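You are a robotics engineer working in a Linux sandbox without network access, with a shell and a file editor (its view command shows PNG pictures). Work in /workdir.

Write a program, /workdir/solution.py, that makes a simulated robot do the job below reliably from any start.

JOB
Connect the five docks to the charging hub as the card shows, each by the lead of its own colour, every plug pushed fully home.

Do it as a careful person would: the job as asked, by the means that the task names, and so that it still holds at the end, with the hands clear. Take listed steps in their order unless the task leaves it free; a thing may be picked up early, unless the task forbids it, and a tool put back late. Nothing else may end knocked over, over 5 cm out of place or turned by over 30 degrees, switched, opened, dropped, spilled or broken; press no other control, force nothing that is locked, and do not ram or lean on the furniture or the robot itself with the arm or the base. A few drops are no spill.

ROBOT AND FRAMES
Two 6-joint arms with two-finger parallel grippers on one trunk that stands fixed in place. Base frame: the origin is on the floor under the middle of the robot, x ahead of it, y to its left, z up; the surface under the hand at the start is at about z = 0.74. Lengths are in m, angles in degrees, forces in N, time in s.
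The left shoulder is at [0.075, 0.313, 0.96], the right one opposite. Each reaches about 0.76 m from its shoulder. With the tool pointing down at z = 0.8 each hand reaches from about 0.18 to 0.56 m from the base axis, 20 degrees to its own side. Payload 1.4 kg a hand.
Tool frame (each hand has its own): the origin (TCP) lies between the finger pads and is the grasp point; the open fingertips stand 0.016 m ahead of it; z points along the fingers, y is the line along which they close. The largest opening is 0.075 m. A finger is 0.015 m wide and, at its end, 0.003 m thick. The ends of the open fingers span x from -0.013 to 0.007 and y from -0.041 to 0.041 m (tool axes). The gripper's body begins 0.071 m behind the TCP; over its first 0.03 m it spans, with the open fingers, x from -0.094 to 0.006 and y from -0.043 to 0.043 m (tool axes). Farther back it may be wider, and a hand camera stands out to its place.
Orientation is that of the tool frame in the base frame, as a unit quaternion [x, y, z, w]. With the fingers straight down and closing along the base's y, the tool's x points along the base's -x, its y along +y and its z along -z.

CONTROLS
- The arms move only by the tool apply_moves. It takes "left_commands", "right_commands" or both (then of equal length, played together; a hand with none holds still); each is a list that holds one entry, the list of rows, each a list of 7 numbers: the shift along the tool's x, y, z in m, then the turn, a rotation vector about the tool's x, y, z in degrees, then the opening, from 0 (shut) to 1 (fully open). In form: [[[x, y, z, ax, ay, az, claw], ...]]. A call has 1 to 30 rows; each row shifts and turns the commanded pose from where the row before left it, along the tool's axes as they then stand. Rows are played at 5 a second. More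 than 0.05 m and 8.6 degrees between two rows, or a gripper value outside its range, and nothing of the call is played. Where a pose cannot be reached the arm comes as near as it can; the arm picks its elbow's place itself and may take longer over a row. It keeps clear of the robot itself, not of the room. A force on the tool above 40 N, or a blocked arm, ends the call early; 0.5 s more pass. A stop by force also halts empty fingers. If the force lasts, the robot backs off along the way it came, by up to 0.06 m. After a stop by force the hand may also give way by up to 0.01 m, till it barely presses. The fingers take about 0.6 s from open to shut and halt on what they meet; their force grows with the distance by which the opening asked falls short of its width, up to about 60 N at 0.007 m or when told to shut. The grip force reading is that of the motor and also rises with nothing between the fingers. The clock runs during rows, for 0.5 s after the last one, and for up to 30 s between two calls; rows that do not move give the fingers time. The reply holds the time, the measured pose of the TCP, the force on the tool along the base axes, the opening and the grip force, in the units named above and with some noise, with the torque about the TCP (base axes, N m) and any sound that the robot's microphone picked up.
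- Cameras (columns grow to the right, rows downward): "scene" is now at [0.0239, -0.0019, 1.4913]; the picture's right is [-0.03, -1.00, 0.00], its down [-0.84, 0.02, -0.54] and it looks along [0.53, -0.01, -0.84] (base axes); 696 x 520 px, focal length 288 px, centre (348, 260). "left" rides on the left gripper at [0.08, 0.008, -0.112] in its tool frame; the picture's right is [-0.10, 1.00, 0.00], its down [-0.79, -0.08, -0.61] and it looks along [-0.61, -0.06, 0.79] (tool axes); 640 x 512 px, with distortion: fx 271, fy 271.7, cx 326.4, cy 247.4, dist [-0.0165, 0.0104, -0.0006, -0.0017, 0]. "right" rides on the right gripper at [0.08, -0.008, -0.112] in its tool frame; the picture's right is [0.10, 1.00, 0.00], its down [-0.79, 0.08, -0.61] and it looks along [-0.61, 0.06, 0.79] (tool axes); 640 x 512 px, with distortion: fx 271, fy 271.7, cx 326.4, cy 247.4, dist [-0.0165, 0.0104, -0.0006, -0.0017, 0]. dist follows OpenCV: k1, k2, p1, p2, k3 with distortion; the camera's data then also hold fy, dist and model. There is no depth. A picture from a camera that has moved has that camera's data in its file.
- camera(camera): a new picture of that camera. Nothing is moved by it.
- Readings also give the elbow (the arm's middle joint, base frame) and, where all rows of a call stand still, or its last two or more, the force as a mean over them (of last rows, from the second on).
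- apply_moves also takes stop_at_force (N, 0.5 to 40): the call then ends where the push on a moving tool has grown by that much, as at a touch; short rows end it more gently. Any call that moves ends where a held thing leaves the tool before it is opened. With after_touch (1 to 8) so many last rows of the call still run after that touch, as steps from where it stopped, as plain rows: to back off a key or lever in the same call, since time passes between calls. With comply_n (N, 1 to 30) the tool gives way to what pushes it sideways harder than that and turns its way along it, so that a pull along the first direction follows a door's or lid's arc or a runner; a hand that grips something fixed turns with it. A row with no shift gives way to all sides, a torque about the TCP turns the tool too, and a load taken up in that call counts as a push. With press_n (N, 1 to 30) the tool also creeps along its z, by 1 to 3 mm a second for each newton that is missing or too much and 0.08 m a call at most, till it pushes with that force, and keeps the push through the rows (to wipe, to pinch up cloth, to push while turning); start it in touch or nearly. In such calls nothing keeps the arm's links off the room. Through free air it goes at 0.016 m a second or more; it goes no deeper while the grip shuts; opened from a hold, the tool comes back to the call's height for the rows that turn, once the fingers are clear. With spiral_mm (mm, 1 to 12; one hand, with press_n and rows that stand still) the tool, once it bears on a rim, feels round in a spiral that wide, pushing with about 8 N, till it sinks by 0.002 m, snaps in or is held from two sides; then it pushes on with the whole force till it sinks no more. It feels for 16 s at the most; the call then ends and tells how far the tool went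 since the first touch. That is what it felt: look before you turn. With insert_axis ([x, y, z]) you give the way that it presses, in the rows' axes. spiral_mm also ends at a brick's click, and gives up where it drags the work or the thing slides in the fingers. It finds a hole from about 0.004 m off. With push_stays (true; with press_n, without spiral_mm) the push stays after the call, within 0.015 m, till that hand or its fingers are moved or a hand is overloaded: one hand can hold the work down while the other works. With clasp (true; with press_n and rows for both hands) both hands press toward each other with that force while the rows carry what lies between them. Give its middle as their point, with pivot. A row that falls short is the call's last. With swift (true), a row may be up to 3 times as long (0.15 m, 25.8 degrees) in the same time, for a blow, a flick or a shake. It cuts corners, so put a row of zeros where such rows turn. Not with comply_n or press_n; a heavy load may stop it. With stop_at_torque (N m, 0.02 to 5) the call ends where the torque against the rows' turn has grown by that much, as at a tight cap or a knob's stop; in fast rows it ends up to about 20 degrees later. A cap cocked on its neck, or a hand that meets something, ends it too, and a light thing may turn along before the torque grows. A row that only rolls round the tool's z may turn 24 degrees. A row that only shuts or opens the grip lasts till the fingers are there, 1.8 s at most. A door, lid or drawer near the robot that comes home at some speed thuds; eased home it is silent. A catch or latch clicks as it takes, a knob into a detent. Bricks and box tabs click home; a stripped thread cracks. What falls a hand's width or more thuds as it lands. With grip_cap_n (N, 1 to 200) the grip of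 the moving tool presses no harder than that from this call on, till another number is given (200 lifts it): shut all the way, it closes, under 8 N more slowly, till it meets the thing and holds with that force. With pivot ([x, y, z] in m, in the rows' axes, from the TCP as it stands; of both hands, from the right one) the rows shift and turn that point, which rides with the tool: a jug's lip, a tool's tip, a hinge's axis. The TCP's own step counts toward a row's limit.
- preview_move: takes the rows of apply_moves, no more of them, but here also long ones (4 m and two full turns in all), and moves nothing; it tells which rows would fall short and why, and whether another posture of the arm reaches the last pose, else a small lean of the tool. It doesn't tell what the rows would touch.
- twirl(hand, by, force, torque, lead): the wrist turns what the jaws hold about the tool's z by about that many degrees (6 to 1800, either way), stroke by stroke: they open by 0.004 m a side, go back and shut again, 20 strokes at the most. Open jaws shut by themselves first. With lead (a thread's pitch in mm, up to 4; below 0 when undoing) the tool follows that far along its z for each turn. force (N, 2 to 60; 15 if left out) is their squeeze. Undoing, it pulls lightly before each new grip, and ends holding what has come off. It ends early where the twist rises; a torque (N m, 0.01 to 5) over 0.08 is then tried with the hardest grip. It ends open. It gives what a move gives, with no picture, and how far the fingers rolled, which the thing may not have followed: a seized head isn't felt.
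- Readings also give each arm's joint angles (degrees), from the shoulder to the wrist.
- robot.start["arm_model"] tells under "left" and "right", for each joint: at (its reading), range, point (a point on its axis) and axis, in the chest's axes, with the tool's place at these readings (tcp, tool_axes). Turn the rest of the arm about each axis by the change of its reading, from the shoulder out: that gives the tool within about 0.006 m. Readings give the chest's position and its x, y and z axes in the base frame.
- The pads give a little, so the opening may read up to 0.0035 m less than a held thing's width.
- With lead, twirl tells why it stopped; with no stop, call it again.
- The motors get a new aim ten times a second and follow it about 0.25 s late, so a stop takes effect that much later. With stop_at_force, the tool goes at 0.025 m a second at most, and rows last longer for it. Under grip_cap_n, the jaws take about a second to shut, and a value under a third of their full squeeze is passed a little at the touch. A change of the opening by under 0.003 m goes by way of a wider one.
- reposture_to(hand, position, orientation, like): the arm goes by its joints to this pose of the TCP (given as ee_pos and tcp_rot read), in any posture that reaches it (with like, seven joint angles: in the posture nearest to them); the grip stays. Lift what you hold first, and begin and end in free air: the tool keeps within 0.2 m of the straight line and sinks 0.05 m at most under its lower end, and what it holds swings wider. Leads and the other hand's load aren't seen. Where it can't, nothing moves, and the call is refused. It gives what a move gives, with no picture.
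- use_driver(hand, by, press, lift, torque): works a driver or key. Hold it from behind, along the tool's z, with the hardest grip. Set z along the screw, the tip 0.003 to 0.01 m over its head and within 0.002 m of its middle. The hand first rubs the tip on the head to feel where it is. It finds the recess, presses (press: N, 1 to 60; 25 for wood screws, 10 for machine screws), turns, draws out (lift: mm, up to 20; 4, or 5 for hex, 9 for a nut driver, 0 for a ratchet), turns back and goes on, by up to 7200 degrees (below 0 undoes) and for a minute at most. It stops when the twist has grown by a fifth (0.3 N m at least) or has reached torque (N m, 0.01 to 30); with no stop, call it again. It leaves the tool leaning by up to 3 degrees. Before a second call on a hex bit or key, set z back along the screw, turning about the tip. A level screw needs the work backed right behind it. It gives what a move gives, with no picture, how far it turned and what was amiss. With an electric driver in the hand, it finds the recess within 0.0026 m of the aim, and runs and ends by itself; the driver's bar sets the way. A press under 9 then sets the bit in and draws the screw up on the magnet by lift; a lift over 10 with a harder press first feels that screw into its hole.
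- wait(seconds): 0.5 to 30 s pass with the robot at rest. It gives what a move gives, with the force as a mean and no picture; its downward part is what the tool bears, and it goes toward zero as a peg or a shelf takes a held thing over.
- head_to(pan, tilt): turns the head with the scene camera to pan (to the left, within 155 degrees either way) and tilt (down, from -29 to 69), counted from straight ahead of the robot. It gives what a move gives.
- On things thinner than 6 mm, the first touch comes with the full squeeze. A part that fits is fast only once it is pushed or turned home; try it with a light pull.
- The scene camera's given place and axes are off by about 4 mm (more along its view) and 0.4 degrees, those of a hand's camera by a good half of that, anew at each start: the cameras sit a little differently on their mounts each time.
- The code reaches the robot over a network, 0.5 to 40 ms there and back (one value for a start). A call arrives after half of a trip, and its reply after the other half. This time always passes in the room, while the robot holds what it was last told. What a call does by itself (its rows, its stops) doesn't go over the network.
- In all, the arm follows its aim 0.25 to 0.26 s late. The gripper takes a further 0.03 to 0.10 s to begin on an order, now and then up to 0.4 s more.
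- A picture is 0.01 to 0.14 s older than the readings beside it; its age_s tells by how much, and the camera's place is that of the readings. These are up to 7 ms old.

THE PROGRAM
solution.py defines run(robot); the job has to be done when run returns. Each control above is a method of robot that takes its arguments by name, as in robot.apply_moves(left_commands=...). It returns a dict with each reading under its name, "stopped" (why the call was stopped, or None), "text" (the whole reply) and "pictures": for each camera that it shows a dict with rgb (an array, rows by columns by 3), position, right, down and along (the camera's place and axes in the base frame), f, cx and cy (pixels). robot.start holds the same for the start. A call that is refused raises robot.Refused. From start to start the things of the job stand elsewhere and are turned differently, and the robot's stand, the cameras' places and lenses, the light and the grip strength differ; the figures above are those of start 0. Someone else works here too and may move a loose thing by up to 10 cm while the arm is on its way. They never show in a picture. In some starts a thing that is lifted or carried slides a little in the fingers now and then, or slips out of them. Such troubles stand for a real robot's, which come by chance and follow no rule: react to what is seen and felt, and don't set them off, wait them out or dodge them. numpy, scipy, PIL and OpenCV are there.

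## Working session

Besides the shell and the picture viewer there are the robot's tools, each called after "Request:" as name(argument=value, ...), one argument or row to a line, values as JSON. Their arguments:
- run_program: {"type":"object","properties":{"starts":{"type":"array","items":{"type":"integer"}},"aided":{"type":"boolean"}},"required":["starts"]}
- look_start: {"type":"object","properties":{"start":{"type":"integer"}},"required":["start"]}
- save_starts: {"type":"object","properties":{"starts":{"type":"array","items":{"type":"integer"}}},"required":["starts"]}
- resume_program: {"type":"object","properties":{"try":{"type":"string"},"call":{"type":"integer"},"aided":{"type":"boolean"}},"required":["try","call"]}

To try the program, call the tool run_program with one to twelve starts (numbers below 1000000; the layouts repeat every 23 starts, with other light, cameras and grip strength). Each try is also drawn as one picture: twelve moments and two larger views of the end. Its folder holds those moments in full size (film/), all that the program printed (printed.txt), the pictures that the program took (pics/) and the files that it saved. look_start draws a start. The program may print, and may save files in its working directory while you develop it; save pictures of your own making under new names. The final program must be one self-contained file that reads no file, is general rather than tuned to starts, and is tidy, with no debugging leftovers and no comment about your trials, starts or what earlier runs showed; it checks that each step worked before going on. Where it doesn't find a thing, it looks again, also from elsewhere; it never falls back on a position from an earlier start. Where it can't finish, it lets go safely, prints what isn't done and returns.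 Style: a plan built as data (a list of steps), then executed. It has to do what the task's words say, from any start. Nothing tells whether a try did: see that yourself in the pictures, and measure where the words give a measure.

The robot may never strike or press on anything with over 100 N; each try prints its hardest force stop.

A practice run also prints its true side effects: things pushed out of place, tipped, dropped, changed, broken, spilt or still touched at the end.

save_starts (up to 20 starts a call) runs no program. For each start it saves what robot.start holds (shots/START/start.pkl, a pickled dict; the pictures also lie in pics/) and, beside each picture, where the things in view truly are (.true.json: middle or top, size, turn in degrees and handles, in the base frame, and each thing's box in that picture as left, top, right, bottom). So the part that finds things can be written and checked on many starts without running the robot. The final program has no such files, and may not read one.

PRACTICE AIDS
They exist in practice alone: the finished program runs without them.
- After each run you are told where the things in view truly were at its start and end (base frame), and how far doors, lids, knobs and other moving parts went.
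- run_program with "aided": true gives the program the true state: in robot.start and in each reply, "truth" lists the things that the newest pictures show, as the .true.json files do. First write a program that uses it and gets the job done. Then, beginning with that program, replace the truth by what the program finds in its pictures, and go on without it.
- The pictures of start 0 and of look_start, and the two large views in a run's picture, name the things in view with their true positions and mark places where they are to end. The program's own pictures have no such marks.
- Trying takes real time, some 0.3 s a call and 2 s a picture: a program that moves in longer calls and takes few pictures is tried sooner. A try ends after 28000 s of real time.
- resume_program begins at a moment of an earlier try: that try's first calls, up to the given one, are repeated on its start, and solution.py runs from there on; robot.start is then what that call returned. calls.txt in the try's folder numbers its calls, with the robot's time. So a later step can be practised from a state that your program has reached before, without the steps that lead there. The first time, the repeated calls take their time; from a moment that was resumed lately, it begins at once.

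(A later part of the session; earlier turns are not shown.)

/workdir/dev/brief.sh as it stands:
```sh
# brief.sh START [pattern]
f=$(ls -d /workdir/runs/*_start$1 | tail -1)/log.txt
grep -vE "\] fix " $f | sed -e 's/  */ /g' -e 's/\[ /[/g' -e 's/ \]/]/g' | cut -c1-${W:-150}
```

```bash
cd /workdir && W=170 sh dev/brief.sh 155 | tail -90
```

```text
[9 125] seen 0 ydS85(-103,185,z7,a-47)
[11 128] seen 2 rh69(110,377,z6,a-121) ydS88(-103,185,z7,a-46)
[13 134] seen 1 rh92(108,375,z6,a-119) rd91(180,334,z6,a-119) ydS88(-103,185,z7,a-46)
[16 142] seen 5 rh92(108,375,z6,a-119) rd91(180,334,z6,a-119) yd88(-104,185,z6,a-45) od87(114,-322,z6,a74) oh85(31,-302,z6,a77) gd84(12,-361,z6,a86) gh74(-72,-355,z6,a87)
[18 150] seen 3 rh92(108,375,z6,a-119) rd91(180,334,z6,a-119) yd88(-104,185,z6,a-45) od87(114,-322,z6,a74) oh85(31,-302,z6,a77) gh93(-72,-356,z6,a86) gd90(12,-361,z6,a86)
[20 154] seen 4 rh92(108,375,z6,a-119) rd91(180,334,z6,a-119) yd88(-104,185,z6,a-45) oh96(32,-302,z6,a77) od93(113,-321,z6,a78) gd90(13,-361,z6,a87) gh93(-72,-356,z6,a86)
[20 154] HOLD yellow hub hoist - cost 0
[22 163] hover insert ydS88(-102,185,z6,a-47) [2.7665 -1.9792 -2.2305]
[24 172] hover shift ydS88(-111,188,z7,a-48) [-0.9048 -0.7228 -3.6083]
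[25 178] close [-3.8 -2.5 -1.]
[27 180] close [1.5 -1.7 -1.1]
[28 181] down 0.004 [0.9 -1.2 3.5] [0.5, -0.9, 6.3]
[29 182] took gap 11.1 [0.5017 -1.1065 3.2197] height 4.2 plug z 7.2
[33 201] hoisted [-0.0578 -0.3833 0.6749] 0.0111
[37 210] aside True [-0.0779 -0.1649 0.0231]
[44 226] seen 3 rh92(108,375,z6,a-119) rd91(180,334,z6,a-119) yd77(57,-411,z6,a-35) oh96(32,-302,z6,a77) od93(113,-321,z6,a78) gh94(-72,-356,z6,a86) gd90(12,-361,z6,a86)
[46 232] seen 4 rh92(108,375,z6,a-119) rd91(180,334,z6,a-119) ydS77(53,-407,z9,a-38) yh57(422,-375,z6,a3) oh96(32,-302,z6,a77) od95(113,-321,z6,a78) gh94(-72,-356,z6,a86)
[48 244] hover rake yhS85(51,-411,z8,a-37) yd57(422,-375,z6,a3) [-5.0908 2.9817 -6.9007]
[50 249] hover shift yh85(55,-409,z5,a-39) yd57(422,-375,z6,a3) [-1.117 -0.2225 -1.8035]
[50 249] HOLD yellow hub insert right cost 0.5 [0.0452 -0.4009 0.0185] tilt 25 heading -39 None
[51 253] close [0.7 -0.8 -0.3]
[52 254] down 0.004 [1.2 -0.9 2.] [-2.1, 1.0, 4.6]
[53 255] took gap 17.4 [0.7772 -1.8072 2.0962] height 3.1 plug z 5.5
[55 257] held 0 fit 0.61 [2.3 -0.2 0.9] [-0.4 -2.6 0.3] front 5.7 rear z -3.1 | free 0.63 [-0.5 -0.2 2.7]
[55 257] vias True 2
[58 266] held 1 fit 0.57 [-7.2 0.1 0.4] [-0.4 1.1 -0.5] front 12.8 rear z -3.5 | free 0.68 [-4.3 -0. 0.8]
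[58 266] PRINT connect yellow hub: it sits badly in the fingers
[58 266] aside False [-0.0755 -0.0251 0.0207]
[64 274] hover insert yh71(-55,-21,z4,a32) [-1.5193 -0.6138 -2.5687]
[66 277] hover insert yd84(-51,-11,z4,a41) [1.8268 -1.2694 -1.5374]
[68 281] seen 5 rh92(108,375,z6,a-119) rd91(180,334,z6,a-119) yd84(88,-419,z6,a130) yhS83(-62,-21,z7,a39) od95(113,-321,z6,a73) oh96(31,-302,z6,a78) gd81(12,-361,z6,a87) 
[70 295] hover shift yd85(-55,-12,z4,a40) yh84(88,-419,z6,a130) [-5.6119 -4.7023 -2.2075]
[72 305] hover shift yh84(85,-418,z5,a130) yd85(-55,-12,z4,a40) [-1.633 0.2458 -5.0991]
[72 305] HOLD yellow hub shift right cost 4.1 [0.0776 -0.4092 0.0184] tilt 20 heading -50 [-0.07 -0.1133 0.0194]
[73 309] close [-0.4 0.2 -0.]
[74 310] down 0.004 [-0.2 0.6 3.6] [-1.4, 0.9, 4.1]
[75 312] took gap 13.0 [0.6642 -0.3474 3.6619] height 4.7 plug z 5.2
[83 331] hover insert yd96(-83,-129,z5,a32) yhS64(-67,-21,z10,a60) [-1.9229 -4.0699 -3.8066]
[85 340] hover shift yhS75(-65,-21,z11,a43) yd96(-83,-129,z5,a32) [-0.4928 -3.1328 -1.3397]
[87 347] hover shift yd88(-57,-12,z6,a42) yh96(-83,-129,z5,a32) [-1.5151 -1.6251 -2.8881]
[89 351] hover insert yh96(-84,-130,z6,a32) ydS88(-64,-20,z9,a-137) [-4.1045 -4.0441 -0.9979]
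[89 351] HOLD yellow hub insert right cost 0.4 [-0.0945 -0.137 0.0185] tilt 25 heading 32 None
[90 355] close [-0.7 -0.1 -0.4]
[91 356] down 0.004 [-0.1 -1.1 3.4] [-4.1, -1.7, 13.8]
[92 358] took gap 12.8 [-0.4132 1.2576 3.2156] height 4.2 plug z 6.5
[94 359] held 0 fit 0.75 [-1.2 -0. -0.3] [-0.1 1.9 1.1] front 7.3 rear z -1.6 | free 0.75 [-0.2 0.1 -1.]
[94 359] vias True 2
[96 366] held 0 fit 0.66 [-0.2 0. 0.1] [-0.2 0.2 0.1] front 7.5 rear z -1.7 | free 0.67 [-1.1 0. 0.7]
[99 370] close [-1.5 -1. -0.7]
[100 373] heard: snap
[100 373] push 15 [8.1 -0.4 -0.6] [1. 1.2] tongue 10.5
[100 373] SEATED yellow dock
[104 379] seen 5 rh92(108,375,z6,a-119) rd91(180,334,z6,a-119) yhS84(-60,-24,z7,a29) od95(113,-320,z6,a73) oh96(31,-303,z6,a80) gd85(-17,-340,z6,a98) gh94(-72,-356,z6,a86
[106 391] hover shift yh88(-51,-17,z5,a30) [0.3515 0.1229 -0.9527]
[106 391] HOLD yellow hub insert right cost 0.2 [-0.0617 -0.0233 0.0185] tilt 25 heading 30 None
[107 394] close [-0.7 0.3 -0.6]
[108 396] down 0.004 [-0. 0.1 3.3] [-2.9, -1.4, 8.9]
[109 397] took gap 11.2 [0.9809 0.3406 3.1982] height 4.2 plug z 5.1
[110 398] PRINT connect yellow hub: the fingers are 11.2 mm apart, which is not its width
[110 398] aside True [-0.0876 0.1263 0.0254]
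[116 409] hover insert yhS89(-75,96,z9,a8) [-0.0351 -4.2882 -3.7995]
[118 415] hover shift yhS89(-75,96,z9,a9) [-0.0993 -1.4215 -1.5816]
[118 415] HOLD yellow hub shift right cost 3.3 [-0.0862 0.0944 0.0184] tilt 20 heading 9 [-0.0837 0.1222 0.0222]
[119 421] close [-2.2 -1.5 -0.2]
[120 422] down 0.004 [-2.2 -1.6 4.2] [-1.2, -1.7, 11.3]
[121 424] took gap 11.1 [-1.8686 2.6509 3.7756] height 4.8 plug z 9.2
[128 436] hover insert yhS83(-55,100,z10,a-3) [-0.8676 -5.0531 -4.935]
[130 441] hover shift yh88(-47,101,z5,a-2) [0.9064 -0.1672 -0.8947]
[132 444] hover insert yh88(-43,100,z5,a-2) [-4.857 -2.0109 -6.3532]
[132 444] HOLD yellow hub insert right cost 0.5 [-0.0555 0.1003 0.0185] tilt 25 heading -2 None
[133 448] close [-0.2 0.4 0.2]
[134 449] down 0.004 [-0.5 1.1 2.7] [-0.7, -1.4, 7.2]
[135 450] took gap 11.3 [0.3943 3.0761 2.975] height 4.0 plug z 4.9
[136 452] PRINT connect yellow hub: the fingers are 11.2 mm apart, which is not its width
[136 452] aside True [-0.0822 0.0869 0.0252]
[148 475] PRINT [('red', 'hub'), ('red', 'dock'), ('yellow', 'hub'), ('orange', 'hub'), ('orange', 'dock'), ('green', 'hub'), ('green', 'dock')]
[148 475] real 798 cpu 111
```

```bash
cd /workdir && mv runs/021_start155 runs/021_exp155 && cat src/b_xleads.py src/b_wcard.py
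```

```text
# ---------------------------------------------------------------- plugs and cables

SLEEVE = np.array([(-0.014, 0, 0), (-0.029, 0, 0)])


class Plug:
    """A plug's body; its x leads to the tongue, its y across the wide side."""

    def __init__(self, colour, kind, pose, fit=0.0):
        self.colour, self.kind, self.pose, self.fit = colour, kind, pose, fit

    @property
    def size(self):
        return PLUG_SIZE[self.kind]

    @property
    def tongue(self):
        return TONGUE["wide" if self.kind == "hub" else DOCK_SOCKET[self.colour]]

    @property
    def on_side(self):
        return abs(self.pose.R[2, 1]) > 0.7

    @property
    def width(self):
        return self.size[2 if self.on_side else 1]

    def fills(self, gap):
        """Is this what the gripper reads when it holds the plug by its narrow sides?"""
        return abs(gap + 0.0005 - self.size[1]) < 0.0012

    def placed(self, pose, fit=0.0):
        return Plug(self.colour, self.kind, pose, fit)

    def corners(self, sleeve=0.0):
        return self.pose(box_points(-self.size / 2 - [sleeve, 0, 0], self.size / 2, 2))

    def refined(self, view, spread, reaches, ignore=None, sunk=0.0):
        """The plug fitted to its outline in the picture; spread is the covariance of its pose, as a twist.

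        Parts of the outline that touch the mask 'ignore' are left out; the finger pads hide 'sunk' of its width."""
        x, inside, prior = np.zeros(6), view.colour(self.colour), np.linalg.inv(spread)
        for reach in reaches:
            now = self.pose.moved(x)
            points, normals, tangents = box_outline(self.size - [0, sunk, 0], PLUG_ROUNDING, now.local(view.camera.p),
                                                    max(0.001, 1.5 * view.pixel_size(now.p)))
            uv, out = view.edge_normals(now(points), normals @ now.R.T, tangents @ now.R.T)
            keep = (uv > 4).all(1) & (uv < view.size - 5).all(1)
            keep &= ~near_segment(uv + out, view.project(now(SLEEVE)), 0.0042 / view.pixel_size(now.p))
            if ignore is not None:
                keep &= sample(ignore, uv + 2 * out) == 0
            if keep.sum() < 10:
                return self.placed(now)
            points, out = points[keep], out[keep]
            seen, clear = view.find_edges(inside, uv[keep], out, reach)

            def residuals(y):
                return ((view.project(self.pose.moved(y)(points)) - seen) * out).sum(1) * (clear > 0.4)

            x, _ = robust_fit(residuals, x, prior, max(0.4, reach / 5))
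        fit = (np.exp(-(residuals(x) / 0.8) ** 2) * (clear > 0.4)).mean() - 0.004 * x @ prior @ x
        return self.placed(self.pose.moved(x), fit)


def near_segment(points, segment, radius):
    start, way = segment[0], segment[1] - segment[0]
    share = np.clip((points - start) @ way / (way @ way + 1e-9), 0, 1)
    return np.linalg.norm(points - start - share[..., None] * way, axis=-1) < radius


def lying_shapes(view, colour, uv):
    """For each kind of plug, flat and on its side: the pose that best covers the blob at this pixel."""
    spot, yaws = view.on_level(uv, 0.006), np.radians(np.arange(0, 360, 6))
    sight = unit(spot - view.camera.p)
    level = unit(np.cross(sight, UP))
    plane = np.array([level, np.cross(sight, level)])
    wide, narrow = (np.moveaxis(np.mgrid[-n:n + 1, -n:n + 1], 0, -1).astype(np.float32) / 1000 for n in (42, 32))
    pixels = view.project(spot + wide @ plane)
    patch = ((2 * sample(view.colour(colour), pixels) - 1) * view.shows(pixels, 1)).astype(np.float32)
    found = []
    for kind, size in PLUG_SIZE.items():
        for roll in (0, np.pi / 2):
            best = (-1, None, None)
            for axes in about(2, yaws) @ about(0, roll):
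                edges = (plane @ axes * (size / 2 - 0.0003)).T
                normals = unit(edges[:, ::-1] * [1, -1])
                outside = (np.abs(narrow @ normals.T) - np.abs(normals @ edges.T).sum(1)).max(-1)
                sleeve = SLEEVE @ axes.T @ plane.T
                template = np.clip(-outside / 0.001, -1, 1) * (outside < 0.003) * np.where(outside > -0.003, 1, 0.5)
                template[(outside > 0) & near_segment(narrow, sleeve, 0.0042)] = 0
                template[(outside > 0) & near_segment(narrow, sleeve, 0.0018)] = 1
                scores = cv2.matchTemplate(patch, (template / np.abs(template).sum()).astype(np.float32), cv2.TM_CCORR)
                if scores.max() > best[0]:
                    best = (scores.max(), axes, np.array(np.unravel_index(scores.argmax(), scores.shape)) - 10)
            cover, axes, shift = best
            middle = view.on_level(view.project(spot + shift / 1000 @ plane), np.abs(axes[2]) @ size / 2)
            found.append(Plug(colour, kind, Pose(middle, axes), cover))
    return found


def find_plugs(view, colour, usable):
    """The plugs of this colour that lie on the table; usable masks the pixels that show the table."""
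    mask = ((view.colour(colour) > 0.5) & usable).astype(np.uint8)
    thickness = cv2.GaussianBlur(cv2.distanceTransform(mask, cv2.DIST_L2, 5), (0, 0), 0.8)
    rows, columns = np.nonzero((thickness > 1.5) & (thickness == cv2.dilate(thickness, disc(3))))
    if not len(rows):
        return []
    uv = np.c_[columns, rows].astype(float)
    spots = view.on_level(uv, 0.006)
    radii = thickness[rows, columns] * view.camera.local(spots)[:, 2] / view.lens[0, 0]
    plugs, tried = [], []
    for i in np.argsort(-radii):
        if radii[i] < 0.0042 or len(tried) == 5 or any(np.linalg.norm(spots[i] - spot) < 0.012 for spot in tried):
            continue
        tried.append(spots[i])
        shapes = lying_shapes(view, colour, uv[i])
        fits = []
        for shape in shapes:
            if shape.fit > max(0.5, max(other.fit for other in shapes) - 0.15):
                plug = shape.refined(view, lying_spread(view, shape.pose), (4, 2, 2))
                plug.fit = (plug.fit + shape.fit) / 2 - 0.06 * plug.on_side
                fits.append(plug)
        if fits:
            plugs.append(max(fits, key=lambda plug: plug.fit))
    kept = []
    for plug in sorted(plugs, key=lambda plug: -plug.fit):
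        if plug.fit > 0.52 and all(np.linalg.norm(plug.pose.p - other.pose.p) > 0.012 for other in kept):
            kept.append(plug)
    return kept[:2]


def lying_spread(view, pose):
    """How a plug on the table, or on a cable there, may differ from its first guess."""
    ray = (view.camera.p - pose.p) / (view.camera.p - pose.p)[2]
    ahead, across = pose.R[:, 0], np.cross(UP, pose.R[:, 0])
    modes = np.array([np.r_[ahead, 0, 0, 0] * 0.003, np.r_[across, 0, 0, 0] * 0.003, np.r_[ray, 0, 0, 0] * 0.0012,
                      np.r_[0, 0, 0, ahead] * 0.05, np.r_[0, 0, 0, across] * 0.05, np.r_[0, 0, 0, UP] * 0.1])
    return modes.T @ modes


def cover_mask(view, points, margin):
    """The pixels that the hull of these points covers, as far as it is in front of the camera."""
    mask = np.zeros(view.image.shape[:2], np.uint8)
    seen = view.camera.local(points)
    points = points[seen[:, 2] > 0.25 * np.linalg.norm(seen, axis=1)]
    if len(points) > 2:
        cv2.fillConvexPoly(mask, cv2.convexHull(np.round(view.project(points)).astype(np.int32)), 1)
        mask = cv2.dilate(mask, disc(margin))
    return mask


def box_points(low, high, count=4):
    return vectors(*combinations(*[np.linspace(a, b, count) for a, b in zip(low, high)]))


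def dock_mask(view, colour, margin=0.0015):
    """The pixels of a dock with its collar and the knob at its back."""
    low, high = station_boxes()[colour]
    top = [(0.079 + 0.033 * np.cos(a), DOCK_Y[colour] + 0.033 * np.sin(a), z)
           for a in np.linspace(0, 2 * np.pi, 12) for z in (0.04, 0.062)]
    return cover_mask(view, box_points(low - margin, high + margin), 1) | cover_mask(view, np.array(top), 2)


def to_edge(points):
    return np.minimum(points[..., :2] - TABLE[0], TABLE[1] - points[..., :2]).min(-1)


class Table:
    """What the pictures last showed of the leads: a map of each colour, and the loose and the seated plugs."""

    PITCH = 0.002

    def __init__(self, card):
        self.card = card
        self.cells = vectors(*np.meshgrid(*[np.arange(a, b, self.PITCH) for a, b in zip(*TABLE)], indexing="ij"), 0.002)
        self.cables = {colour: np.zeros(self.cells.shape[:2], np.float32) for colour in COLOURS}
        self.plugs = {colour: [] for colour in COLOURS}
        self.last_seen = {(colour, kind): np.array([0, 2 * y, 0]) for colour, y in DOCK_Y.items() for kind in PLUG_SIZE}
        self.seated = {}

    def hidden(self, view):
        """The pixels in which something stands before the table."""
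        mask = view.blocked | cover_mask(view, self.card.pose_at(self.card.place)(Card.OUTLINE), 4)
        mask |= cover_mask(view, box_points(*station_boxes()["hub"]), 0)
        for colour, y in DOCK_Y.items():
            mask |= dock_mask(view, colour)
            mask |= cover_mask(view, box_points((0.053, y - 0.026, 0.04), (0.105, y + 0.026, 0.22)), 0)
        for plug in self.seated.values():
            mask |= cover_mask(view, plug.corners(0.012), 3)
        return mask

    def take_in(self, view, colours):
        """Renew the maps where the picture shows the table, and look for the plugs of the given colours."""
        hidden = self.hidden(view)

        def in_sight(points, margin):
            uv = view.project(points)
            near = np.linalg.norm(points - view.camera.p, axis=-1) < min(0.6, 3.3 * view.camera.p[2])
            return uv, near & view.shows(uv, margin) & (sample(hidden, uv) == 0)

        spots = view.on_level(np.stack(np.meshgrid(*[np.arange(1.5, n, 4) for n in view.size]), -1), 0.006)
        on_table = cv2.resize(((to_edge(spots) > -0.012) & in_sight(spots, 0)[1]).astype(np.uint8), tuple(view.size))
        uv, visible = in_sight(self.cells, 1)
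        for colour, cable in self.cables.items():
            shown = view.colour(colour)
            if colour in colours:
                new = find_plugs(view, colour, on_table > hidden)
                for plug in new:
                    shown = shown * (cover_mask(view, plug.corners(), 2) == 0)
                    for known in self.plugs[colour]:
                        if np.linalg.norm(plug.pose.p - known.pose.p) < 0.012 and known.fit > plug.fit:
                            plug.kind, plug.fit = known.kind, known.fit
                old = [plug for plug in self.plugs[colour] if not in_sight(plug.corners(), 6)[1].all()
                       and all(np.linalg.norm(plug.pose.p - other.pose.p) > 0.025 for other in new)]
                self.plugs[colour] = self.pair_up(colour, new + old)
            cable[visible] = sample(shown, uv[visible])

    def pair_up(self, colour, plugs):
        """A lead has one plug of each kind; the first ones in the list count."""
        loose = [kind for kind in PLUG_SIZE if (colour, kind) not in self.seated]
        plugs = plugs[:len(loose)]
        for plug in plugs:
            kind = plug.kind if plug.kind in loose else loose[0]
            plug.kind = loose.pop(loose.index(kind))
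        return plugs

    def plug(self, colour, kind):
        return next((plug for plug in self.plugs[colour] if plug.kind == kind), None)

    def forget(self, colour):
        """The lead is about to move."""
        self.last_seen.update({(colour, plug.kind): plug.pose.p for plug in self.plugs[colour]})
        self.plugs[colour] = []
        self.cables[colour] *= 0

    def clutter(self, but=None, lead=None):
        """A map of what lies on the table, but for one plug or one whole lead; plugs count threefold."""
        total = sum(cable for colour, cable in self.cables.items() if colour != lead)
        for plug in sum(self.plugs.values(), []):
            if plug is not but and plug.colour != lead:
                cv2.fillConvexPoly(total, cv2.convexHull(np.round(self.cell(plug.corners())).astype(np.int32)), 3)
        return total

    def crossed(self, colour):
        """Does this lead's cable cross that of another loose lead?"""
        return any((cv2.dilate(self.cables[other], disc(1)) * self.cables[colour]).sum() > 2
                   for other in COLOURS if other != colour and self.plugs[other])

    def overhangs(self, colour):
        """Does the cable run to the table's edge, with most of it beyond?"""
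        points = self.cable_points(colour)[0]
        return 0 < len(points) < 50 and to_edge(points).min() < 0.01

    def cell(self, points):
        return ((points[..., :2] - TABLE[0]) / self.PITCH)[..., ::-1]

    def cable_points(self, colour):
        """Points along the middle of a cable, and its direction at each."""
        smooth = cv2.GaussianBlur(self.cables[colour], (0, 0), 1.3)
        dx, dy = np.gradient(smooth)
        (xx, xy), yy = np.gradient(dx), np.gradient(dy)[1]
        i, j = np.nonzero(smooth > 0.25)
        heading = 0.5 * np.arctan2(2 * xy[i, j], (xx - yy)[i, j])
        points, across = self.cells[i, j], about(2, heading)[..., 1]
        beside = np.maximum(*[sample(smooth, self.cell(points + side * across)) for side in (-0.002, 0.002)])
        ridge = smooth[i, j] - beside
        kept = []
        for k in np.argsort(-ridge)[:np.count_nonzero(ridge > 0)]:
            if not kept or np.linalg.norm(points[kept] - points[k], axis=1).min() > 0.005:
                kept.append(k)
        return points[kept], heading[kept]

    def plainly_cable(self, colour, points, headings):
        """At which of these points the colour runs on in a narrow line."""
        smooth = cv2.GaussianBlur(self.cables[colour], (0, 0), 0.8)
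        along, across = (np.array([sample(smooth, self.cell(points + step * about(2, headings)[..., axis]))
                                   for step in (-0.009, 0.009)]) for axis in (0, 1))
        return along.min(0) > across.max(0) + 0.25


# ---------------------------------------------------------------- the card

class Card:
    """The card on its stand: five rows, each a coloured label joined by a line to a dark port label."""

    ROWS = 0.2213 - 0.0489 * np.arange(5)
    OUTLINE = vectors(0, *combinations(np.linspace(-0.212, 0.212, 5), np.linspace(0, 0.3, 4)))
    FIGURES = [draw_strokes([np.array(stroke) * [1.32, 1.44] for stroke in strokes], 3, (10, 13), 1.0)
               for strokes in DIGITS.values()]

    def __init__(self, view):
        rough = self.search(view, np.array([0.28, 0.03, 0]), 0.012, (15, 20, 6), 250)[0]
        self.place, self.match = self.settle(view, rough)
        self.colours = np.zeros((len(self.ROWS), len(COLOURS)))
        self.digits = np.zeros((len(self.ROWS), len(DIGITS)))

    @staticmethod
    def pose_at(place):
        return Pose(place * [1, 1, 0], about(2, place[..., 2]) @ about(1, np.radians(30)))

    def search(self, view, around, step, counts, probes):
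        """The place (x, y, yaw) on a grid at which the labels match best, and how well."""
        across, height = (np.arange(probes) * 0.618034 % 1 - 0.5) * 0.408, np.linspace(0.003, 0.246, probes)
        inside = np.minimum(np.minimum(0.0194 - np.abs(height[:, None] - self.ROWS).min(1), 0.193 - np.abs(across)),
                            np.abs(across + 0.0327) - 0.0447)
        paper = np.clip(-inside / step * 2, -1, 1)
        places = around + np.stack(combinations(*[np.arange(-n, n + 1) for n in counts]), -1) * step * [1, 1, 6]
        pale = cv2.GaussianBlur(view.image.min(2), (0, 0), 0.3 + 0.3 * step / view.pixel_size(around * [1, 1, 0]))
        scores = []
        for some in np.array_split(places, len(places) * probes // 10000):
            pose = self.pose_at(some)
            uv = view.project(vectors(0, across, height) @ np.swapaxes(pose.R, 1, 2) + pose.p[:, None])
            values, shown = sample(pale, uv).T, view.shows(uv).T
            values = (values - (values * shown).sum(0) / (shown.sum(0) + 1e-9)) * shown
            scores = np.r_[scores, unit(paper - paper.mean()) @ values / (np.linalg.norm(values, axis=0) + 1)]
        return places[scores.argmax()], scores.max()

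    def settle(self, view, place):
        for step in (0.005, 0.002, 0.001):
            place, match = self.search(view, place, step, (3, 3, 3), 2000)
        return place, match

    def read(self, view):
        """Add what this picture shows of each row's colour and digit."""
        pose = self.pose_at(self.settle(view, self.place)[0])
        down, right = np.mgrid[-17:18, -14:15] / 1000
        figures = [cv2.GaussianBlur(figure, (0, 0), 550 * view.pixel_size(pose.p)) for figure in self.FIGURES]
        for row, height in enumerate(self.ROWS):
            uv = view.project(pose(vectors(0, *combinations(np.linspace(0.02, 0.18, 17), height + np.r_[-0.014, 0.014]))))
            self.colours[row] += [(sample(view.colour(name), uv) * view.shows(uv)).mean() for name in COLOURS]
            uv = view.project(pose(vectors(0, -0.1757 - right, height - down)))
            scores = np.array([best_match(sample(view.image.min(2), uv), figure)[0] for figure in figures])
            if view.shows(uv).all() and scores.max() > 0.82:
                self.digits[row] += np.maximum(scores - scores.max() + 0.2, 0)

    def ports(self):
        """The port of each colour; None while the reading is in doubt."""
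        choices = []
        for table in (self.colours, self.digits):
            orders = np.array(list(permutations(range(len(table)))))
            scores = table[np.arange(len(table)), orders].sum(1)
            if np.diff(np.sort(scores))[-1] < 0.08:
                return None
            choices.append(orders[scores.argmax()])
        return {list(COLOURS)[colour]: list(DIGITS)[digit] for colour, digit in zip(*choices)}
```

```bash
cd /workdir && cat src/a_geom.py src/b_view.py
```

```text
from collections import namedtuple
from contextlib import suppress
from itertools import permutations

import numpy as np
import cv2
from scipy.sparse.csgraph import dijkstra
from scipy.spatial.transform import Rotation

TABLE_Z = 0.74
UP = np.array([0.0, 0.0, 1.0])

# Hue, its half-width and the saturation of each colour.
COLOURS = {"blue": (216, 18, 0.66), "red": (0, 12, 0.68), "yellow": (45, 11, 0.74),
           "orange": (23, 9, 0.76), "green": (125, 28, 0.47)}

# The charging station in its own frame: the origin is at the foot of the hub's front face,
# x leads into the sockets, y to the left.
DOCK_Y = {"blue": 0.302, "red": 0.222, "yellow": 0.142, "orange": -0.142, "green": -0.222}
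PORT_Y = {1: 0.064, 2: 0.032, 3: 0.0, 4: -0.032, 5: -0.064}
DOCK_SIZE = np.array([0.109, 0.0653, 0.0454])
HUB_SIZE = np.array([0.08, 0.18, 0.056])
DOCK_ROUNDING = 0.0032
SOCKET_Z = 0.0293
DIGIT_Z = 0.0453
DOCK_SOCKET = {"blue": "flat", "red": "flat", "yellow": "round", "orange": "flat", "green": "round"}
TABLE = (np.array([-0.2, -0.55]), np.array([0.5, 0.635]))
WALL_Y = 0.69

# Length, width and height of the plugs' bodies, and how far their metal tongues stand out.
PLUG_SIZE = {"hub": np.array([0.0274, 0.0176, 0.0116]), "dock": np.array([0.0274, 0.0136, 0.0116])}
PLUG_ROUNDING = 0.0015
LEAD_LENGTH = 0.55
TONGUE = {"wide": 0.0095, "flat": 0.0065, "round": 0.0105}

# Strokes (mm) of the printed digits and of the sockets' rims.
DIGITS = {
    1: [[(-4.3, 3.4), (-0.3, 5.8), (0, 5.8), (0, -5.2)], [(-4.3, -5.4), (3.5, -5.4)]],
    2: [[(-4.1, 3), (-3.1, 5), (-0.4, 5.8), (2.2, 5), (3.1, 2.8), (1.9, 0.7), (-3.1, -3), (-4.3, -5.5), (3.6, -5.5)]],
    3: [[(-4.3, 3.5), (-3, 5.3), (-0.5, 5.8), (2, 5.2), (3, 3.2), (1.7, 1), (-1.1, 0.3), (2, -0.3), (3.4, -2.7),
         (2.2, -5), (-0.5, -5.7), (-3.1, -5), (-4.5, -3.2)]],
    4: [[(2.1, -5.5), (2.1, 5.7), (1.2, 5.7), (-4.4, -3), (4.6, -3)]],
    5: [[(3.1, 5.7), (-3.4, 5.7), (-3.9, 0.2), (-2.2, 1.2), (0.1, 1.5), (2.5, 0.5), (3.5, -2), (2.5, -4.7),
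         (-0.2, -5.7), (-2.9, -5), (-4.2, -3.3)]],
}
RIMS = {
    "wide": [[(-7, -3.2), (7, -3.2), (7, 3.2), (-7, 3.2), (-7, -3.2)]],
    "flat": [[(-5.2, -2.3), (5.2, -2.3), (5.2, 2.3), (-5.2, 2.3), (-5.2, -2.3)]],
    "round": [[(3.8 * np.cos(a), 3.8 * np.sin(a)) for a in np.linspace(0, 2 * np.pi, 33)]],
}

JOINTS = [0, 1, 3, 4, 5, 6]


# ---------------------------------------------------------------- geometry

def unit(v):
    return v / (np.linalg.norm(v, axis=-1, keepdims=True) + 1e-12)


def apply(matrix, vectors):
    vectors = np.asarray(vectors, float)
    return vectors @ matrix.T if matrix.ndim == 2 else (matrix @ vectors[..., None])[..., 0]


def rot(vector):
    """The matrix of a rotation vector, or of many."""
    vector = np.asarray(vector, float)
    return Rotation.from_rotvec(vector.reshape(-1, 3)).as_matrix().reshape(vector.shape + (3,))


def about(axis, angle):
    return rot(np.multiply.outer(angle, np.eye(3)[axis]))


def rotvec(matrix):
    return Rotation.from_matrix(matrix.reshape(-1, 3, 3)).as_rotvec().reshape(matrix.shape[:-1])


def wrap(angle):
    return (angle + np.pi) % (2 * np.pi) - np.pi


def combinations(*choices):
    """One flat array for each argument, together running through all combinations."""
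    return [grid.ravel() for grid in np.meshgrid(*choices, indexing="ij")]


def vectors(x, y, z):
    return np.stack(np.broadcast_arrays(x, y, z), -1).astype(float)


class Pose:
    """A place p and axes R (as columns), or many of them."""

    def __init__(self, p=(0, 0, 0), R=None):
        self.p = np.array(p, float)
        self.R = np.eye(3) if R is None else R

    def __mul__(self, other):
        return Pose(self(other.p), self.R @ other.R)

    def __call__(self, points):
        return apply(self.R, points) + self.p

    def __getitem__(self, index):
        return Pose(self.p[index], self.R[index])

    def inv(self):
        back = np.swapaxes(self.R, -1, -2)
        return Pose(-apply(back, self.p), back)

    def local(self, points):
        return apply(np.swapaxes(self.R, -1, -2), np.asarray(points) - self.p)

    def shifted(self, step):
        place = self.p + step
        return Pose(place, np.broadcast_to(self.R, place.shape + (3,)))

    def moved(self, twist):
        """Shifted by twist[:3] and turned about its own origin by twist[3:], along the outer axes."""
        return Pose(self.p + twist[..., :3], rot(twist[..., 3:]) @ self.R)

    def twist_to(self, other):
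        turn = rotvec(other.R @ np.swapaxes(self.R, -1, -2))
        return np.concatenate(np.broadcast_arrays(other.p - self.p, turn), -1)

    @property
    def yaw(self):
        return np.arctan2(self.R[..., 1, 0], self.R[..., 0, 0])


def hand_axes(heading, tilt):
    """Tool axes with the fingers down, leaning by tilt so that they point toward the heading."""
    return about(2, heading) @ about(1, -tilt) @ np.diag([-1.0, 1.0, -1.0])


def behind_box(eye, points, low, high):
    """Which points does the axis-parallel box hide from the eye?"""
    d = points - eye
    d = np.where(np.abs(d) < 1e-9, 1e-9, d)
    t1, t2 = (low - eye) / d, (high - eye) / d
    enter, leave = np.minimum(t1, t2).max(-1), np.maximum(t1, t2).min(-1)
    return (enter < leave) & (enter < 1) & (leave > 0)


def box_outline(size, rounding, eye, spacing):
    """Points, outward normals and tangents along the outline of a rounded box, in its own frame."""
    half = np.asarray(size) / 2 - rounding
    points, normals, tangents = [], [], []
    for a in range(3):
        b, c = (a + 1) % 3, (a + 2) % 3
        for sb, sc in ((-1, -1), (-1, 1), (1, -1), (1, 1)):
            mid, normal = np.zeros(3), np.zeros(3)
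            mid[b], mid[c] = sb * half[b], sc * half[c]
            normal[b], normal[c] = mid[c] - eye[c], eye[b] - mid[b]
            normal = unit(normal) * np.sign(normal[b] * sb + normal[c] * sc)
            if normal[b] * sb < 0 or normal[c] * sc < 0:
                continue
            n = max(2, int(2 * half[a] / spacing))
            along = ((np.arange(n) + 0.5) / n * 2 - 1) * half[a]
            points.append(mid + rounding * normal + along[:, None] * np.eye(3)[a])
            normals.append(np.tile(normal, (n, 1)))
            tangents.append(np.tile(np.eye(3)[a], (n, 1)))
    if not points:
        return np.zeros((3, 0, 3))
    return np.vstack(points), np.vstack(normals), np.vstack(tangents)


def robust_fit(residuals, x, prior, noise, rounds=4):
    """Minimise outlier-proof pixel residuals plus x' prior x. Returns x and what the data tell of it."""
    info = np.zeros((len(x), len(x)))
    for _ in range(rounds):
        r = residuals(x)
        jac = np.array([(residuals(x + 1e-6 * e) - r) / 1e-6 for e in np.eye(len(x))]).T
        weight = 1 / (1 + (r / noise) ** 2) / (2 * noise) ** 2
        info = jac.T @ (jac * weight[:, None])
        x = x - np.linalg.solve(info + prior, jac.T @ (weight * r) + prior @ x)
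    return x, info


class Chain:
    """Kinematics of one arm in the robot's base frame: a yaw, three pitches, a swing and a roll.

    Works on one set of joint angles or on many."""

    SCALE = np.array([1, 1, 1, 0.2, 0.2, 0.2])
    SQUARE = np.radians([0, 0, 90, 0, 90, 0])

    def __init__(self, model, chest):
        self.limits = np.radians(model["range"])[JOINTS]
        self.limits[2, 0] = np.radians(20)
        self.at = np.radians(model["at"])[JOINTS]
        self.points = chest(np.array(model["point"])[JOINTS])
        self.axes = unit(np.array(model["axis"])[JOINTS] @ chest.R.T)
        self.tool = chest * Pose(model["tcp"], Rotation.from_matrix(np.array(model["tool_axes"]).T).as_matrix())
        # In the square posture all axes are those of the base, and the whole arm lies in one plane.
        tool, jac, self.points = self.forward(self.SQUARE)
        self.points[:, 1] = tool.p[1]
        self.at, self.axes, self.tool = self.SQUARE, np.round(jac[3:].T), Pose(tool.p, np.round(tool.R))
        self.wrist = np.r_[self.points[4, :2], self.points[5, 2]]

    def forward(self, q):
        """The tool's pose, its Jacobian and the places of the joints."""
        turns = rot((q - self.at)[..., None] * self.axes)
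        link, points, axes = Pose(), [], []
        for i, (point, axis) in enumerate(zip(self.points, self.axes)):
            turn = turns[..., i, :, :]
            link = link * Pose(point - apply(turn, point), turn)
            points.append(link(point))
            axes.append(apply(link.R, axis))
        tool, points, axes = link * self.tool, np.stack(points, -2), np.stack(axes, -2)
        jac = np.concatenate([np.cross(axes, tool.p[..., None, :] - points), axes], -1)
        return tool, np.swapaxes(jac, -1, -2), points

    def inverse(self, goal):
        """Joint angles for the goal, and how far they stay from their limits (below zero: out of reach)."""
        wrist = goal(self.tool.local(self.wrist)) - self.points[0]
        yaw = np.arctan2(wrist[..., 1], wrist[..., 0])
        turn = about(2, -yaw) @ goal.R @ self.tool.R.T
        pitch = np.arctan2(-turn[..., 2, 0], turn[..., 0, 0])
        swing, roll = np.arcsin(np.clip(turn[..., 1, 0], -1, 1)), np.arctan2(-turn[..., 1, 2], turn[..., 1, 1])
        # In the arm's plane, as complex numbers.
        foot, upper, fore, hand = np.diff(np.vstack([self.points[:4], self.wrist]), axis=0) @ [1, 0, -1j]
        span = np.hypot(wrist[..., 0], wrist[..., 1]) - 1j * wrist[..., 2] - foot - hand * np.exp(1j * pitch)
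        cosine = (abs(span) ** 2 - abs(upper) ** 2 - abs(fore) ** 2) / (2 * abs(upper * fore))
        elbow = np.arccos(np.clip(cosine, -1, 1)) - np.angle(fore / upper)
        shoulder = np.angle(span / (upper + fore * np.exp(1j * elbow)))
        turns = np.stack([yaw, shoulder, elbow, wrap(pitch - shoulder - elbow), swing, roll], -1)
        q = self.at + turns * self.axes.sum(1)
        return np.clip(q, *self.limits.T), np.minimum(q - self.limits[:, 0], self.limits[:, 1] - q).min(-1)

# ---------------------------------------------------------------- pictures

def sample(image, uv):
    """The image's values at pixel places of any shape; zero outside it."""
    flat = np.asarray(uv, np.float32).reshape(-1, 2)
    padded = np.vstack([flat, np.zeros((256 - len(flat) % 256, 2), np.float32)]).reshape(-1, 256, 2)
    values = cv2.remap(image, padded, None, cv2.INTER_LINEAR).reshape((-1,) + image.shape[2:])
    return values[:len(flat)].reshape(np.shape(uv)[:-1] + image.shape[2:])


def disc(radius):
    return cv2.getStructuringElement(cv2.MORPH_ELLIPSE, (2 * int(radius) + 1,) * 2)


def draw_strokes(strokes, width, half, pitch):
    """Strokes (mm) as an image of 2 * half mm a side with pixels of pitch mm."""
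    fine = 4
    count = [int(round(h / pitch)) for h in half]
    image = np.zeros(((2 * count[1] + 1) * fine, (2 * count[0] + 1) * fine), np.uint8)
    for stroke in strokes:
        line = (np.array(stroke) * [1, -1] / pitch + count) * fine + (fine - 1) / 2
        cv2.polylines(image, [np.round(line * 16).astype(np.int32)], False, 255,
                      int(round(width / pitch * fine)), cv2.LINE_AA, 4)
    return cv2.resize(image.astype(np.float32), None, fx=1 / fine, fy=1 / fine, interpolation=cv2.INTER_AREA)


def best_match(patch, template):
    """Score and sub-pixel offset (from the patch's middle) of the template's best place."""
    scores = cv2.matchTemplate(patch, template, cv2.TM_CCOEFF_NORMED)
    j, i = np.unravel_index(scores.argmax(), scores.shape)
    if not (0 < j < scores.shape[0] - 1 and 0 < i < scores.shape[1] - 1):
        return 0.0, np.zeros(2)
    peaks = [0.5 * (a - c) / (a - 2 * b + c - 1e-9) for a, b, c in (scores[j, i - 1:i + 2], scores[j - 1:j + 2, i])]
    return scores[j, i], np.array([i, j]) + peaks - (np.array(scores.shape[::-1]) - 1) / 2


class View:
    """One picture, white-balanced, with its camera."""

    def __init__(self, picture):
        axes = np.array([picture["right"], picture["down"], picture["along"]]).T
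        self.camera = Pose(picture["position"], Rotation.from_matrix(axes).as_matrix())
        self.lens = np.array([[picture["f"], 0, picture["cx"]], [0, picture.get("fy", picture["f"]), picture["cy"]],
                              [0, 0, 1.0]])
        self.dist = np.array(picture.get("dist", np.zeros(5)), float)
        image = picture["rgb"].astype(np.float32)
        pixels = image[::4, ::4].reshape(-1, 3)
        high, low = pixels.max(1), pixels.min(1)
        grey = pixels[(high > 80) & (high < 245) & (high - low < 0.22 * high)]
        if len(grey) > 200:
            image /= np.median(grey / grey.mean(1, keepdims=True), axis=0)
        self.image = image
        self.hsv = cv2.cvtColor(image / 255, cv2.COLOR_RGB2HSV)
        # Where the red is overexposed, warm colours read too yellow.
        self.hsv[..., 0] -= 6 * np.clip((picture["rgb"][..., 0] - 244.0) / 8, 0, 1)
        self.size = np.array(image.shape[1::-1])
        self.blocked = np.zeros(image.shape[:2], np.uint8)
        self.maps = {}

    def colour(self, name):
        """How surely each pixel has this colour, from 0 to 1."""
        if name not in self.maps:
            hue, width, saturation = COLOURS[name]
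            off = np.abs((self.hsv[..., 0] - hue + 180) % 360 - 180)
            self.maps[name] = (np.clip((1.25 * width - off) / (0.5 * width), 0, 1)
                               * np.clip((self.hsv[..., 1] / saturation - 0.3) / 0.5, 0, 1)
                               * np.clip((self.hsv[..., 2] - 0.06) / 0.08, 0, 1))
        return self.maps[name]

    def project(self, points, camera=None):
        c = (camera or self.camera).local(points)
        depth = np.maximum(c[..., 2], 1e-4)
        x, y = np.clip(c[..., 0] / depth, -20, 20), np.clip(c[..., 1] / depth, -20, 20)
        r2 = np.minimum(x * x + y * y, 4)
        k1, k2, p1, p2, k3 = self.dist
        gain = 1 + r2 * (k1 + r2 * (k2 + r2 * k3))
        u = x * gain + 2 * p1 * x * y + p2 * (r2 + 2 * x * x)
        v = y * gain + p1 * (r2 + 2 * y * y) + 2 * p2 * x * y
        return np.stack([self.lens[0, 0] * u + self.lens[0, 2], self.lens[1, 1] * v + self.lens[1, 2]], -1)

    def rays(self, uv, camera=None):
        uv = np.asarray(uv, float)
        xy = cv2.undistortPoints(uv.reshape(-1, 1, 2), self.lens, self.dist).reshape(-1, 2)
        return (np.c_[xy, np.ones(len(xy))] @ (camera or self.camera).R.T).reshape(uv.shape[:-1] + (3,))

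    def on_level(self, uv, z):
        rays = self.rays(uv)
        return self.camera.p + rays * ((z - self.camera.p[2]) / np.minimum(rays[..., 2], -1e-3))[..., None]

    def shows(self, uv, margin=5):
        return (uv > margin).all(-1) & (uv < self.size - 1 - margin).all(-1) & (sample(self.blocked, uv) == 0)

    def pixel_size(self, point):
        return np.linalg.norm(point - self.camera.p) / self.lens[0, 0]

    def edge_normals(self, points, normals, tangents, camera=None):
        """Pixel places of outline points and the outward direction there."""
        uv = self.project(points, camera)
        along = unit(self.project(points + 1e-4 * tangents, camera) - uv)
        out = self.project(points + 1e-4 * normals, camera) - uv
        return uv, unit(out - along * (out * along).sum(-1, keepdims=True))

    def find_edges(self, inside, uv, normals, reach):
        """Where, within reach along the normals, the map 'inside' ends, and how clearly."""
        t = np.arange(-reach - 4, reach + 4.01, 0.5)
        across = np.array([-1, 0, 1])[:, None] * (normals[:, ::-1] * [1, -1])[:, None, None]
        spots = uv[:, None, None] + t[:, None, None] * normals[:, None, None] + across
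        member, colour = sample(inside, spots).mean(2), sample(self.image, spots).mean(2)
        k = np.arange(8, len(t) - 8)
        inner, outer = k[:, None] - np.arange(2, 7), k[:, None] + np.arange(2, 7)
        step = member[:, inner].mean(2) - member[:, outer].mean(2) + 0.25 * (member[:, k - 1] - member[:, k + 1])
        best = np.argmax(step - 0.25 * (t[k] / reach) ** 2, 1)
        row = np.arange(len(uv))
        col = row[:, None]
        contrast = colour[col, inner[best]].mean(1) - colour[col, outer[best]].mean(1)
        profile = np.einsum("nmc,nc->nm", colour, contrast)
        slope = np.zeros_like(profile)
        slope[:, 1:-1] = profile[:, :-2] - profile[:, 2:]
        window = k[best][:, None] + np.arange(-3, 4)
        peak = window[row, np.argmax(slope[col, window], 1)]
        weight = np.maximum(slope[col, peak[:, None] + np.arange(-2, 3)] - 0.4 * slope[row, peak][:, None], 0)
        offset = t[peak] + 0.5 * (weight @ np.arange(-2, 3)) / (weight.sum(1) + 1e-9)
        return uv + offset[:, None] * normals, step[row, best]


def gripper_parts(gap):
    """Corners of the gripper's body and of its two fingers, in the tool's frame."""
    body = [(x, y, z) for x in (-0.094, 0.007) for y in (-0.043, 0.043) for z in (-0.064, -0.10)]
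    finger = np.array([(0.007, 0, 0.016), (0.007, 0.003, 0.016), (-0.013, 0, 0.016), (-0.013, 0.003, 0.016),
                       (0.007, 0.009, -0.008), (0.007, 0.025, -0.06), (-0.06, 0.025, -0.06), (0.007, 0.002, -0.07),
                       (-0.06, 0.002, -0.07)]) + [0, gap / 2, 0]
    return [np.array(body), finger, finger * [1, -1, 1]]


def gripper_mask(view, mount, gap, margin):
    mask = np.zeros(view.image.shape[:2], np.uint8)
    for part in gripper_parts(gap):
        cv2.fillConvexPoly(mask, cv2.convexHull(np.round(view.project(part, mount)).astype(np.int32)), 1)
    return cv2.dilate(mask, disc(margin))


# ---------------------------------------------------------------- the charging station

def station_boxes():
    boxes = {name: (np.array([0, y - DOCK_SIZE[1] / 2, 0]), DOCK_SIZE * [1, 0.5, 1] + [0, y, 0])
             for name, y in DOCK_Y.items()}
    boxes["hub"] = (HUB_SIZE * [0, -0.5, 0], HUB_SIZE * [1, 0.5, 1])
    return boxes


MARK_PITCH = 0.3
MARKS = ([(np.array([0, y, DIGIT_Z]), draw_strokes(DIGITS[n], 2.2, (6.5, 8), MARK_PITCH)) for n, y in PORT_Y.items()]
         + [(np.array([0, y, SOCKET_Z]), draw_strokes(RIMS["wide"], 0.8, (8.4, 5), MARK_PITCH))
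            for y in PORT_Y.values()]
         + [(np.array([0, y, SOCKET_Z]), draw_strokes(RIMS[DOCK_SOCKET[name]], 0.8, (6.6, 5.4), MARK_PITCH))
            for name, y in DOCK_Y.items()])


def station_edges(view, camera, reach):
    """Outline points of the docks with the pixel places found for them; the camera is in the station's frame."""
    boxes, found = station_boxes(), [np.zeros((0, 7))]
    for name in DOCK_Y:
        middle = sum(boxes[name]) / 2
        spacing = max(0.004, 2.5 * np.linalg.norm(camera.p - middle) / view.lens[0, 0])
        points, normals, tangents = box_outline(DOCK_SIZE, DOCK_ROUNDING, camera.p - middle, spacing)
        keep = (points[:, 0] < 0.005) | (points[:, 2] < 0.015)
        points = points + middle
        uv, out = view.edge_normals(points, normals, tangents, camera)
        keep &= view.shows(uv)
        for other, (low, high) in boxes.items():
            if other != name:
                keep &= ~behind_box(camera.p, points, low - 0.001, high + 0.001)
        if keep.any():
            seen, clear = view.find_edges(view.colour(name), uv[keep], out[keep], reach)
            found.append(np.c_[points[keep], seen, out[keep]][clear > 0.5])
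    return np.vstack(found)


def station_marks(view, camera, reach):
    """The same for the digits and sockets: two rows for each, one along u and one along v."""
    pale, found = view.image.min(2), [np.zeros((0, 7))]
    for place, template in MARKS:
        uv = view.project(place, camera)
        sight = place - camera.p
        pixel = np.linalg.norm(sight) / view.lens[0, 0] * 1000 / MARK_PITCH
        if not ((uv > 8).all() and (uv < view.size - 9).all()) or unit(sight)[0] < 0.35 or pixel > 5:
            continue
        half = np.array(template.shape) // 2 + int(min(reach * pixel, 30)) + 2
        down, right = np.mgrid[-half[0]:half[0] + 1, -half[1]:half[1] + 1] * MARK_PITCH / 1000
        patch = sample(pale, view.project(place - np.stack([0 * down, right, down], -1), camera))
        score, offset = best_match(patch, cv2.GaussianBlur(template, (0, 0), 0.7 * pixel))
        if score > 0.66:
            seen = view.project(place - np.r_[0, offset] * MARK_PITCH / 1000, camera)
            found.append(np.array([np.r_[place, seen, 2, 0], np.r_[place, seen, 0, 2]]))
    return np.vstack(found)


def fit_station(view, camera_of, x, prior, reaches):
    """Refine x so that camera_of(x), the camera in the station's frame, explains the picture.

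    Returns x, what the picture tells of it, and the number of features that agree."""
    info, agree = np.zeros((len(x), len(x))), 0
    for reach in reaches:
        camera = camera_of(x)
        found = np.vstack([station_edges(view, camera, reach), station_marks(view, camera, reach)])
        if len(found) < 12:
            return x, 0 * info, 0

        def residuals(y):
            return ((view.project(found[:, :3], camera_of(y)) - found[:, 3:5]) * found[:, 5:]).sum(1)

        x, info = robust_fit(residuals, x, prior, max(0.4, reach / 5))
        agree = int((np.abs(residuals(x)) < 0.8).sum())
    return x, info, agree


def dock_overlap(view, cameras, shifts):
    """For each camera (in the station's frame) and pixel shift: how well the docks cover their colours."""
    side = np.linspace(-0.028, 0.028, 5)
    inner = [(0, y, z) for y in side for z in (0.005, 0.017, 0.04)] + [(0.02, y, 0.045) for y in side]
    outer = [(-0.006, y, 0) for y in side] + [(0, y, z) for y in (-0.037, 0.037) for z in (0.005, 0.018, 0.03)]
    weights = np.r_[np.ones(len(inner)), -np.ones(len(outer))]
    scores = np.zeros((len(cameras), len(shifts)))
    for name, y in DOCK_Y.items():
        evidence = cv2.GaussianBlur((view.colour(name) - 0.3) * (view.blocked == 0), (0, 0), 1.2)
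        points = np.array(inner + outer) + [0, y, 0]
        for score, camera in zip(scores, cameras):
            score += sample(evidence, view.project(points, camera) + shifts[:, None]) @ weights
    return scores


def find_station(view):
    """The station's pose from a picture of the whole table, or None."""
    x, y = np.meshgrid(np.arange(0.3, 0.7, 0.008), np.arange(-0.35, 0.25, 0.008))
    places = np.stack([x.ravel(), y.ravel(), np.full(x.size, TABLE_Z)], -1)
    probes = np.array([(0, -0.022, 0.012), (0, 0.022, 0.012), (0.004, -0.025, 0.045), (0.004, 0.025, 0.045),
                       (0.045, -0.026, 0.045), (0.045, 0.026, 0.045), (-0.014, -0.02, 0), (-0.014, 0.02, 0)])
    weights = np.array([1, 1, 1, 1, 1, 1, -1, -1])
    evidence = {name: cv2.GaussianBlur(view.colour(name), (0, 0), 1.0) for name in DOCK_Y}
    best, station = 0.0, None
    for yaw in np.radians(np.arange(-24, 25, 3)):
        turn = Pose(R=rot(yaw * UP))
        scores = sum(sample(evidence[name], view.project(places[:, None] + turn(probes + [0, y, 0]))) @ weights
                     for name, y in DOCK_Y.items())
        if scores.max() > best:
            best, station = scores.max(), Pose(places[scores.argmax()], turn.R)
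    if best < 16:
        return None

    def placed(x):
        return station.moved(np.r_[x[:2], 0, 0, 0, x[2]])

    x, _, agree = fit_station(view, lambda x: placed(x).inv() * view.camera, np.zeros(3),
                              np.diag(1 / np.array([0.03, 0.03, 0.1]) ** 2), (4, 3, 2))
    return placed(x) if agree > 30 else None


def fit_fingertips(view, mount):
    """The camera's pose on the gripper, from the outline of the open fingertips; None if they aren't clear."""
    rim = ([(0.0407 + 0.18 * (0.015 - z), z, 1, 0.18) for z in np.arange(-0.008, 0.0141, 0.002)]
           + [(0.0371 - 0.3 * (0.014 - z), z, -1, 0.3) for z in np.arange(0.007, 0.0141, 0.001)]
           + [(y, 0.016, 0, 1) for y in (0.0392, 0.0395, 0.0398)])
    rim = np.vstack([np.array(rim) * [side, 1, side, 1] for side in (-1, 1)])
    points = np.c_[np.full(len(rim), 0.007), rim[:, :2]]
    normals = np.c_[np.zeros(len(rim)), rim[:, 2:]]
    tangents = np.cross(normals, [1, 0, 0])
    bright = view.hsv[..., 2]
    ground = np.median(sample(bright, view.project([(0.007, y, 0.03) for y in np.arange(-0.05, 0.05, 0.005)], mount)))
    dark = np.clip((0.8 - bright / ground) / 0.3, 0, 1).astype(np.float32)
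    shifts = np.stack(np.meshgrid(*[np.arange(-0.009, 0.0091, 0.001)] * 2, np.arange(-0.009, 0.0091, 0.003)), -1)
    shifts = shifts.reshape(-1, 1, 3) @ mount.R.T
    cover = (sample(dark, view.project(points - 0.001 * normals - shifts, mount))
             - sample(dark, view.project(points + 0.001 * normals - shifts, mount))).sum(1)
    x, miss = shifts[cover.argmax(), 0], np.ones(1)
    for reach in (3, 2, 2):
        uv, out = view.edge_normals(points, normals, tangents, mount.shifted(x))
        seen, clear = view.find_edges(dark, uv, out, reach)
        keep = clear > 0.4

        def residuals(y):
            return ((view.project(points, mount.shifted(y)) - seen) * out).sum(1)[keep]

        x, _ = robust_fit(residuals, x, np.eye(3) / 0.005 ** 2, 0.5)
        miss = np.abs(residuals(x))
    return mount.shifted(x) if (miss < 0.8).sum() > 0.7 * len(points) else None
```

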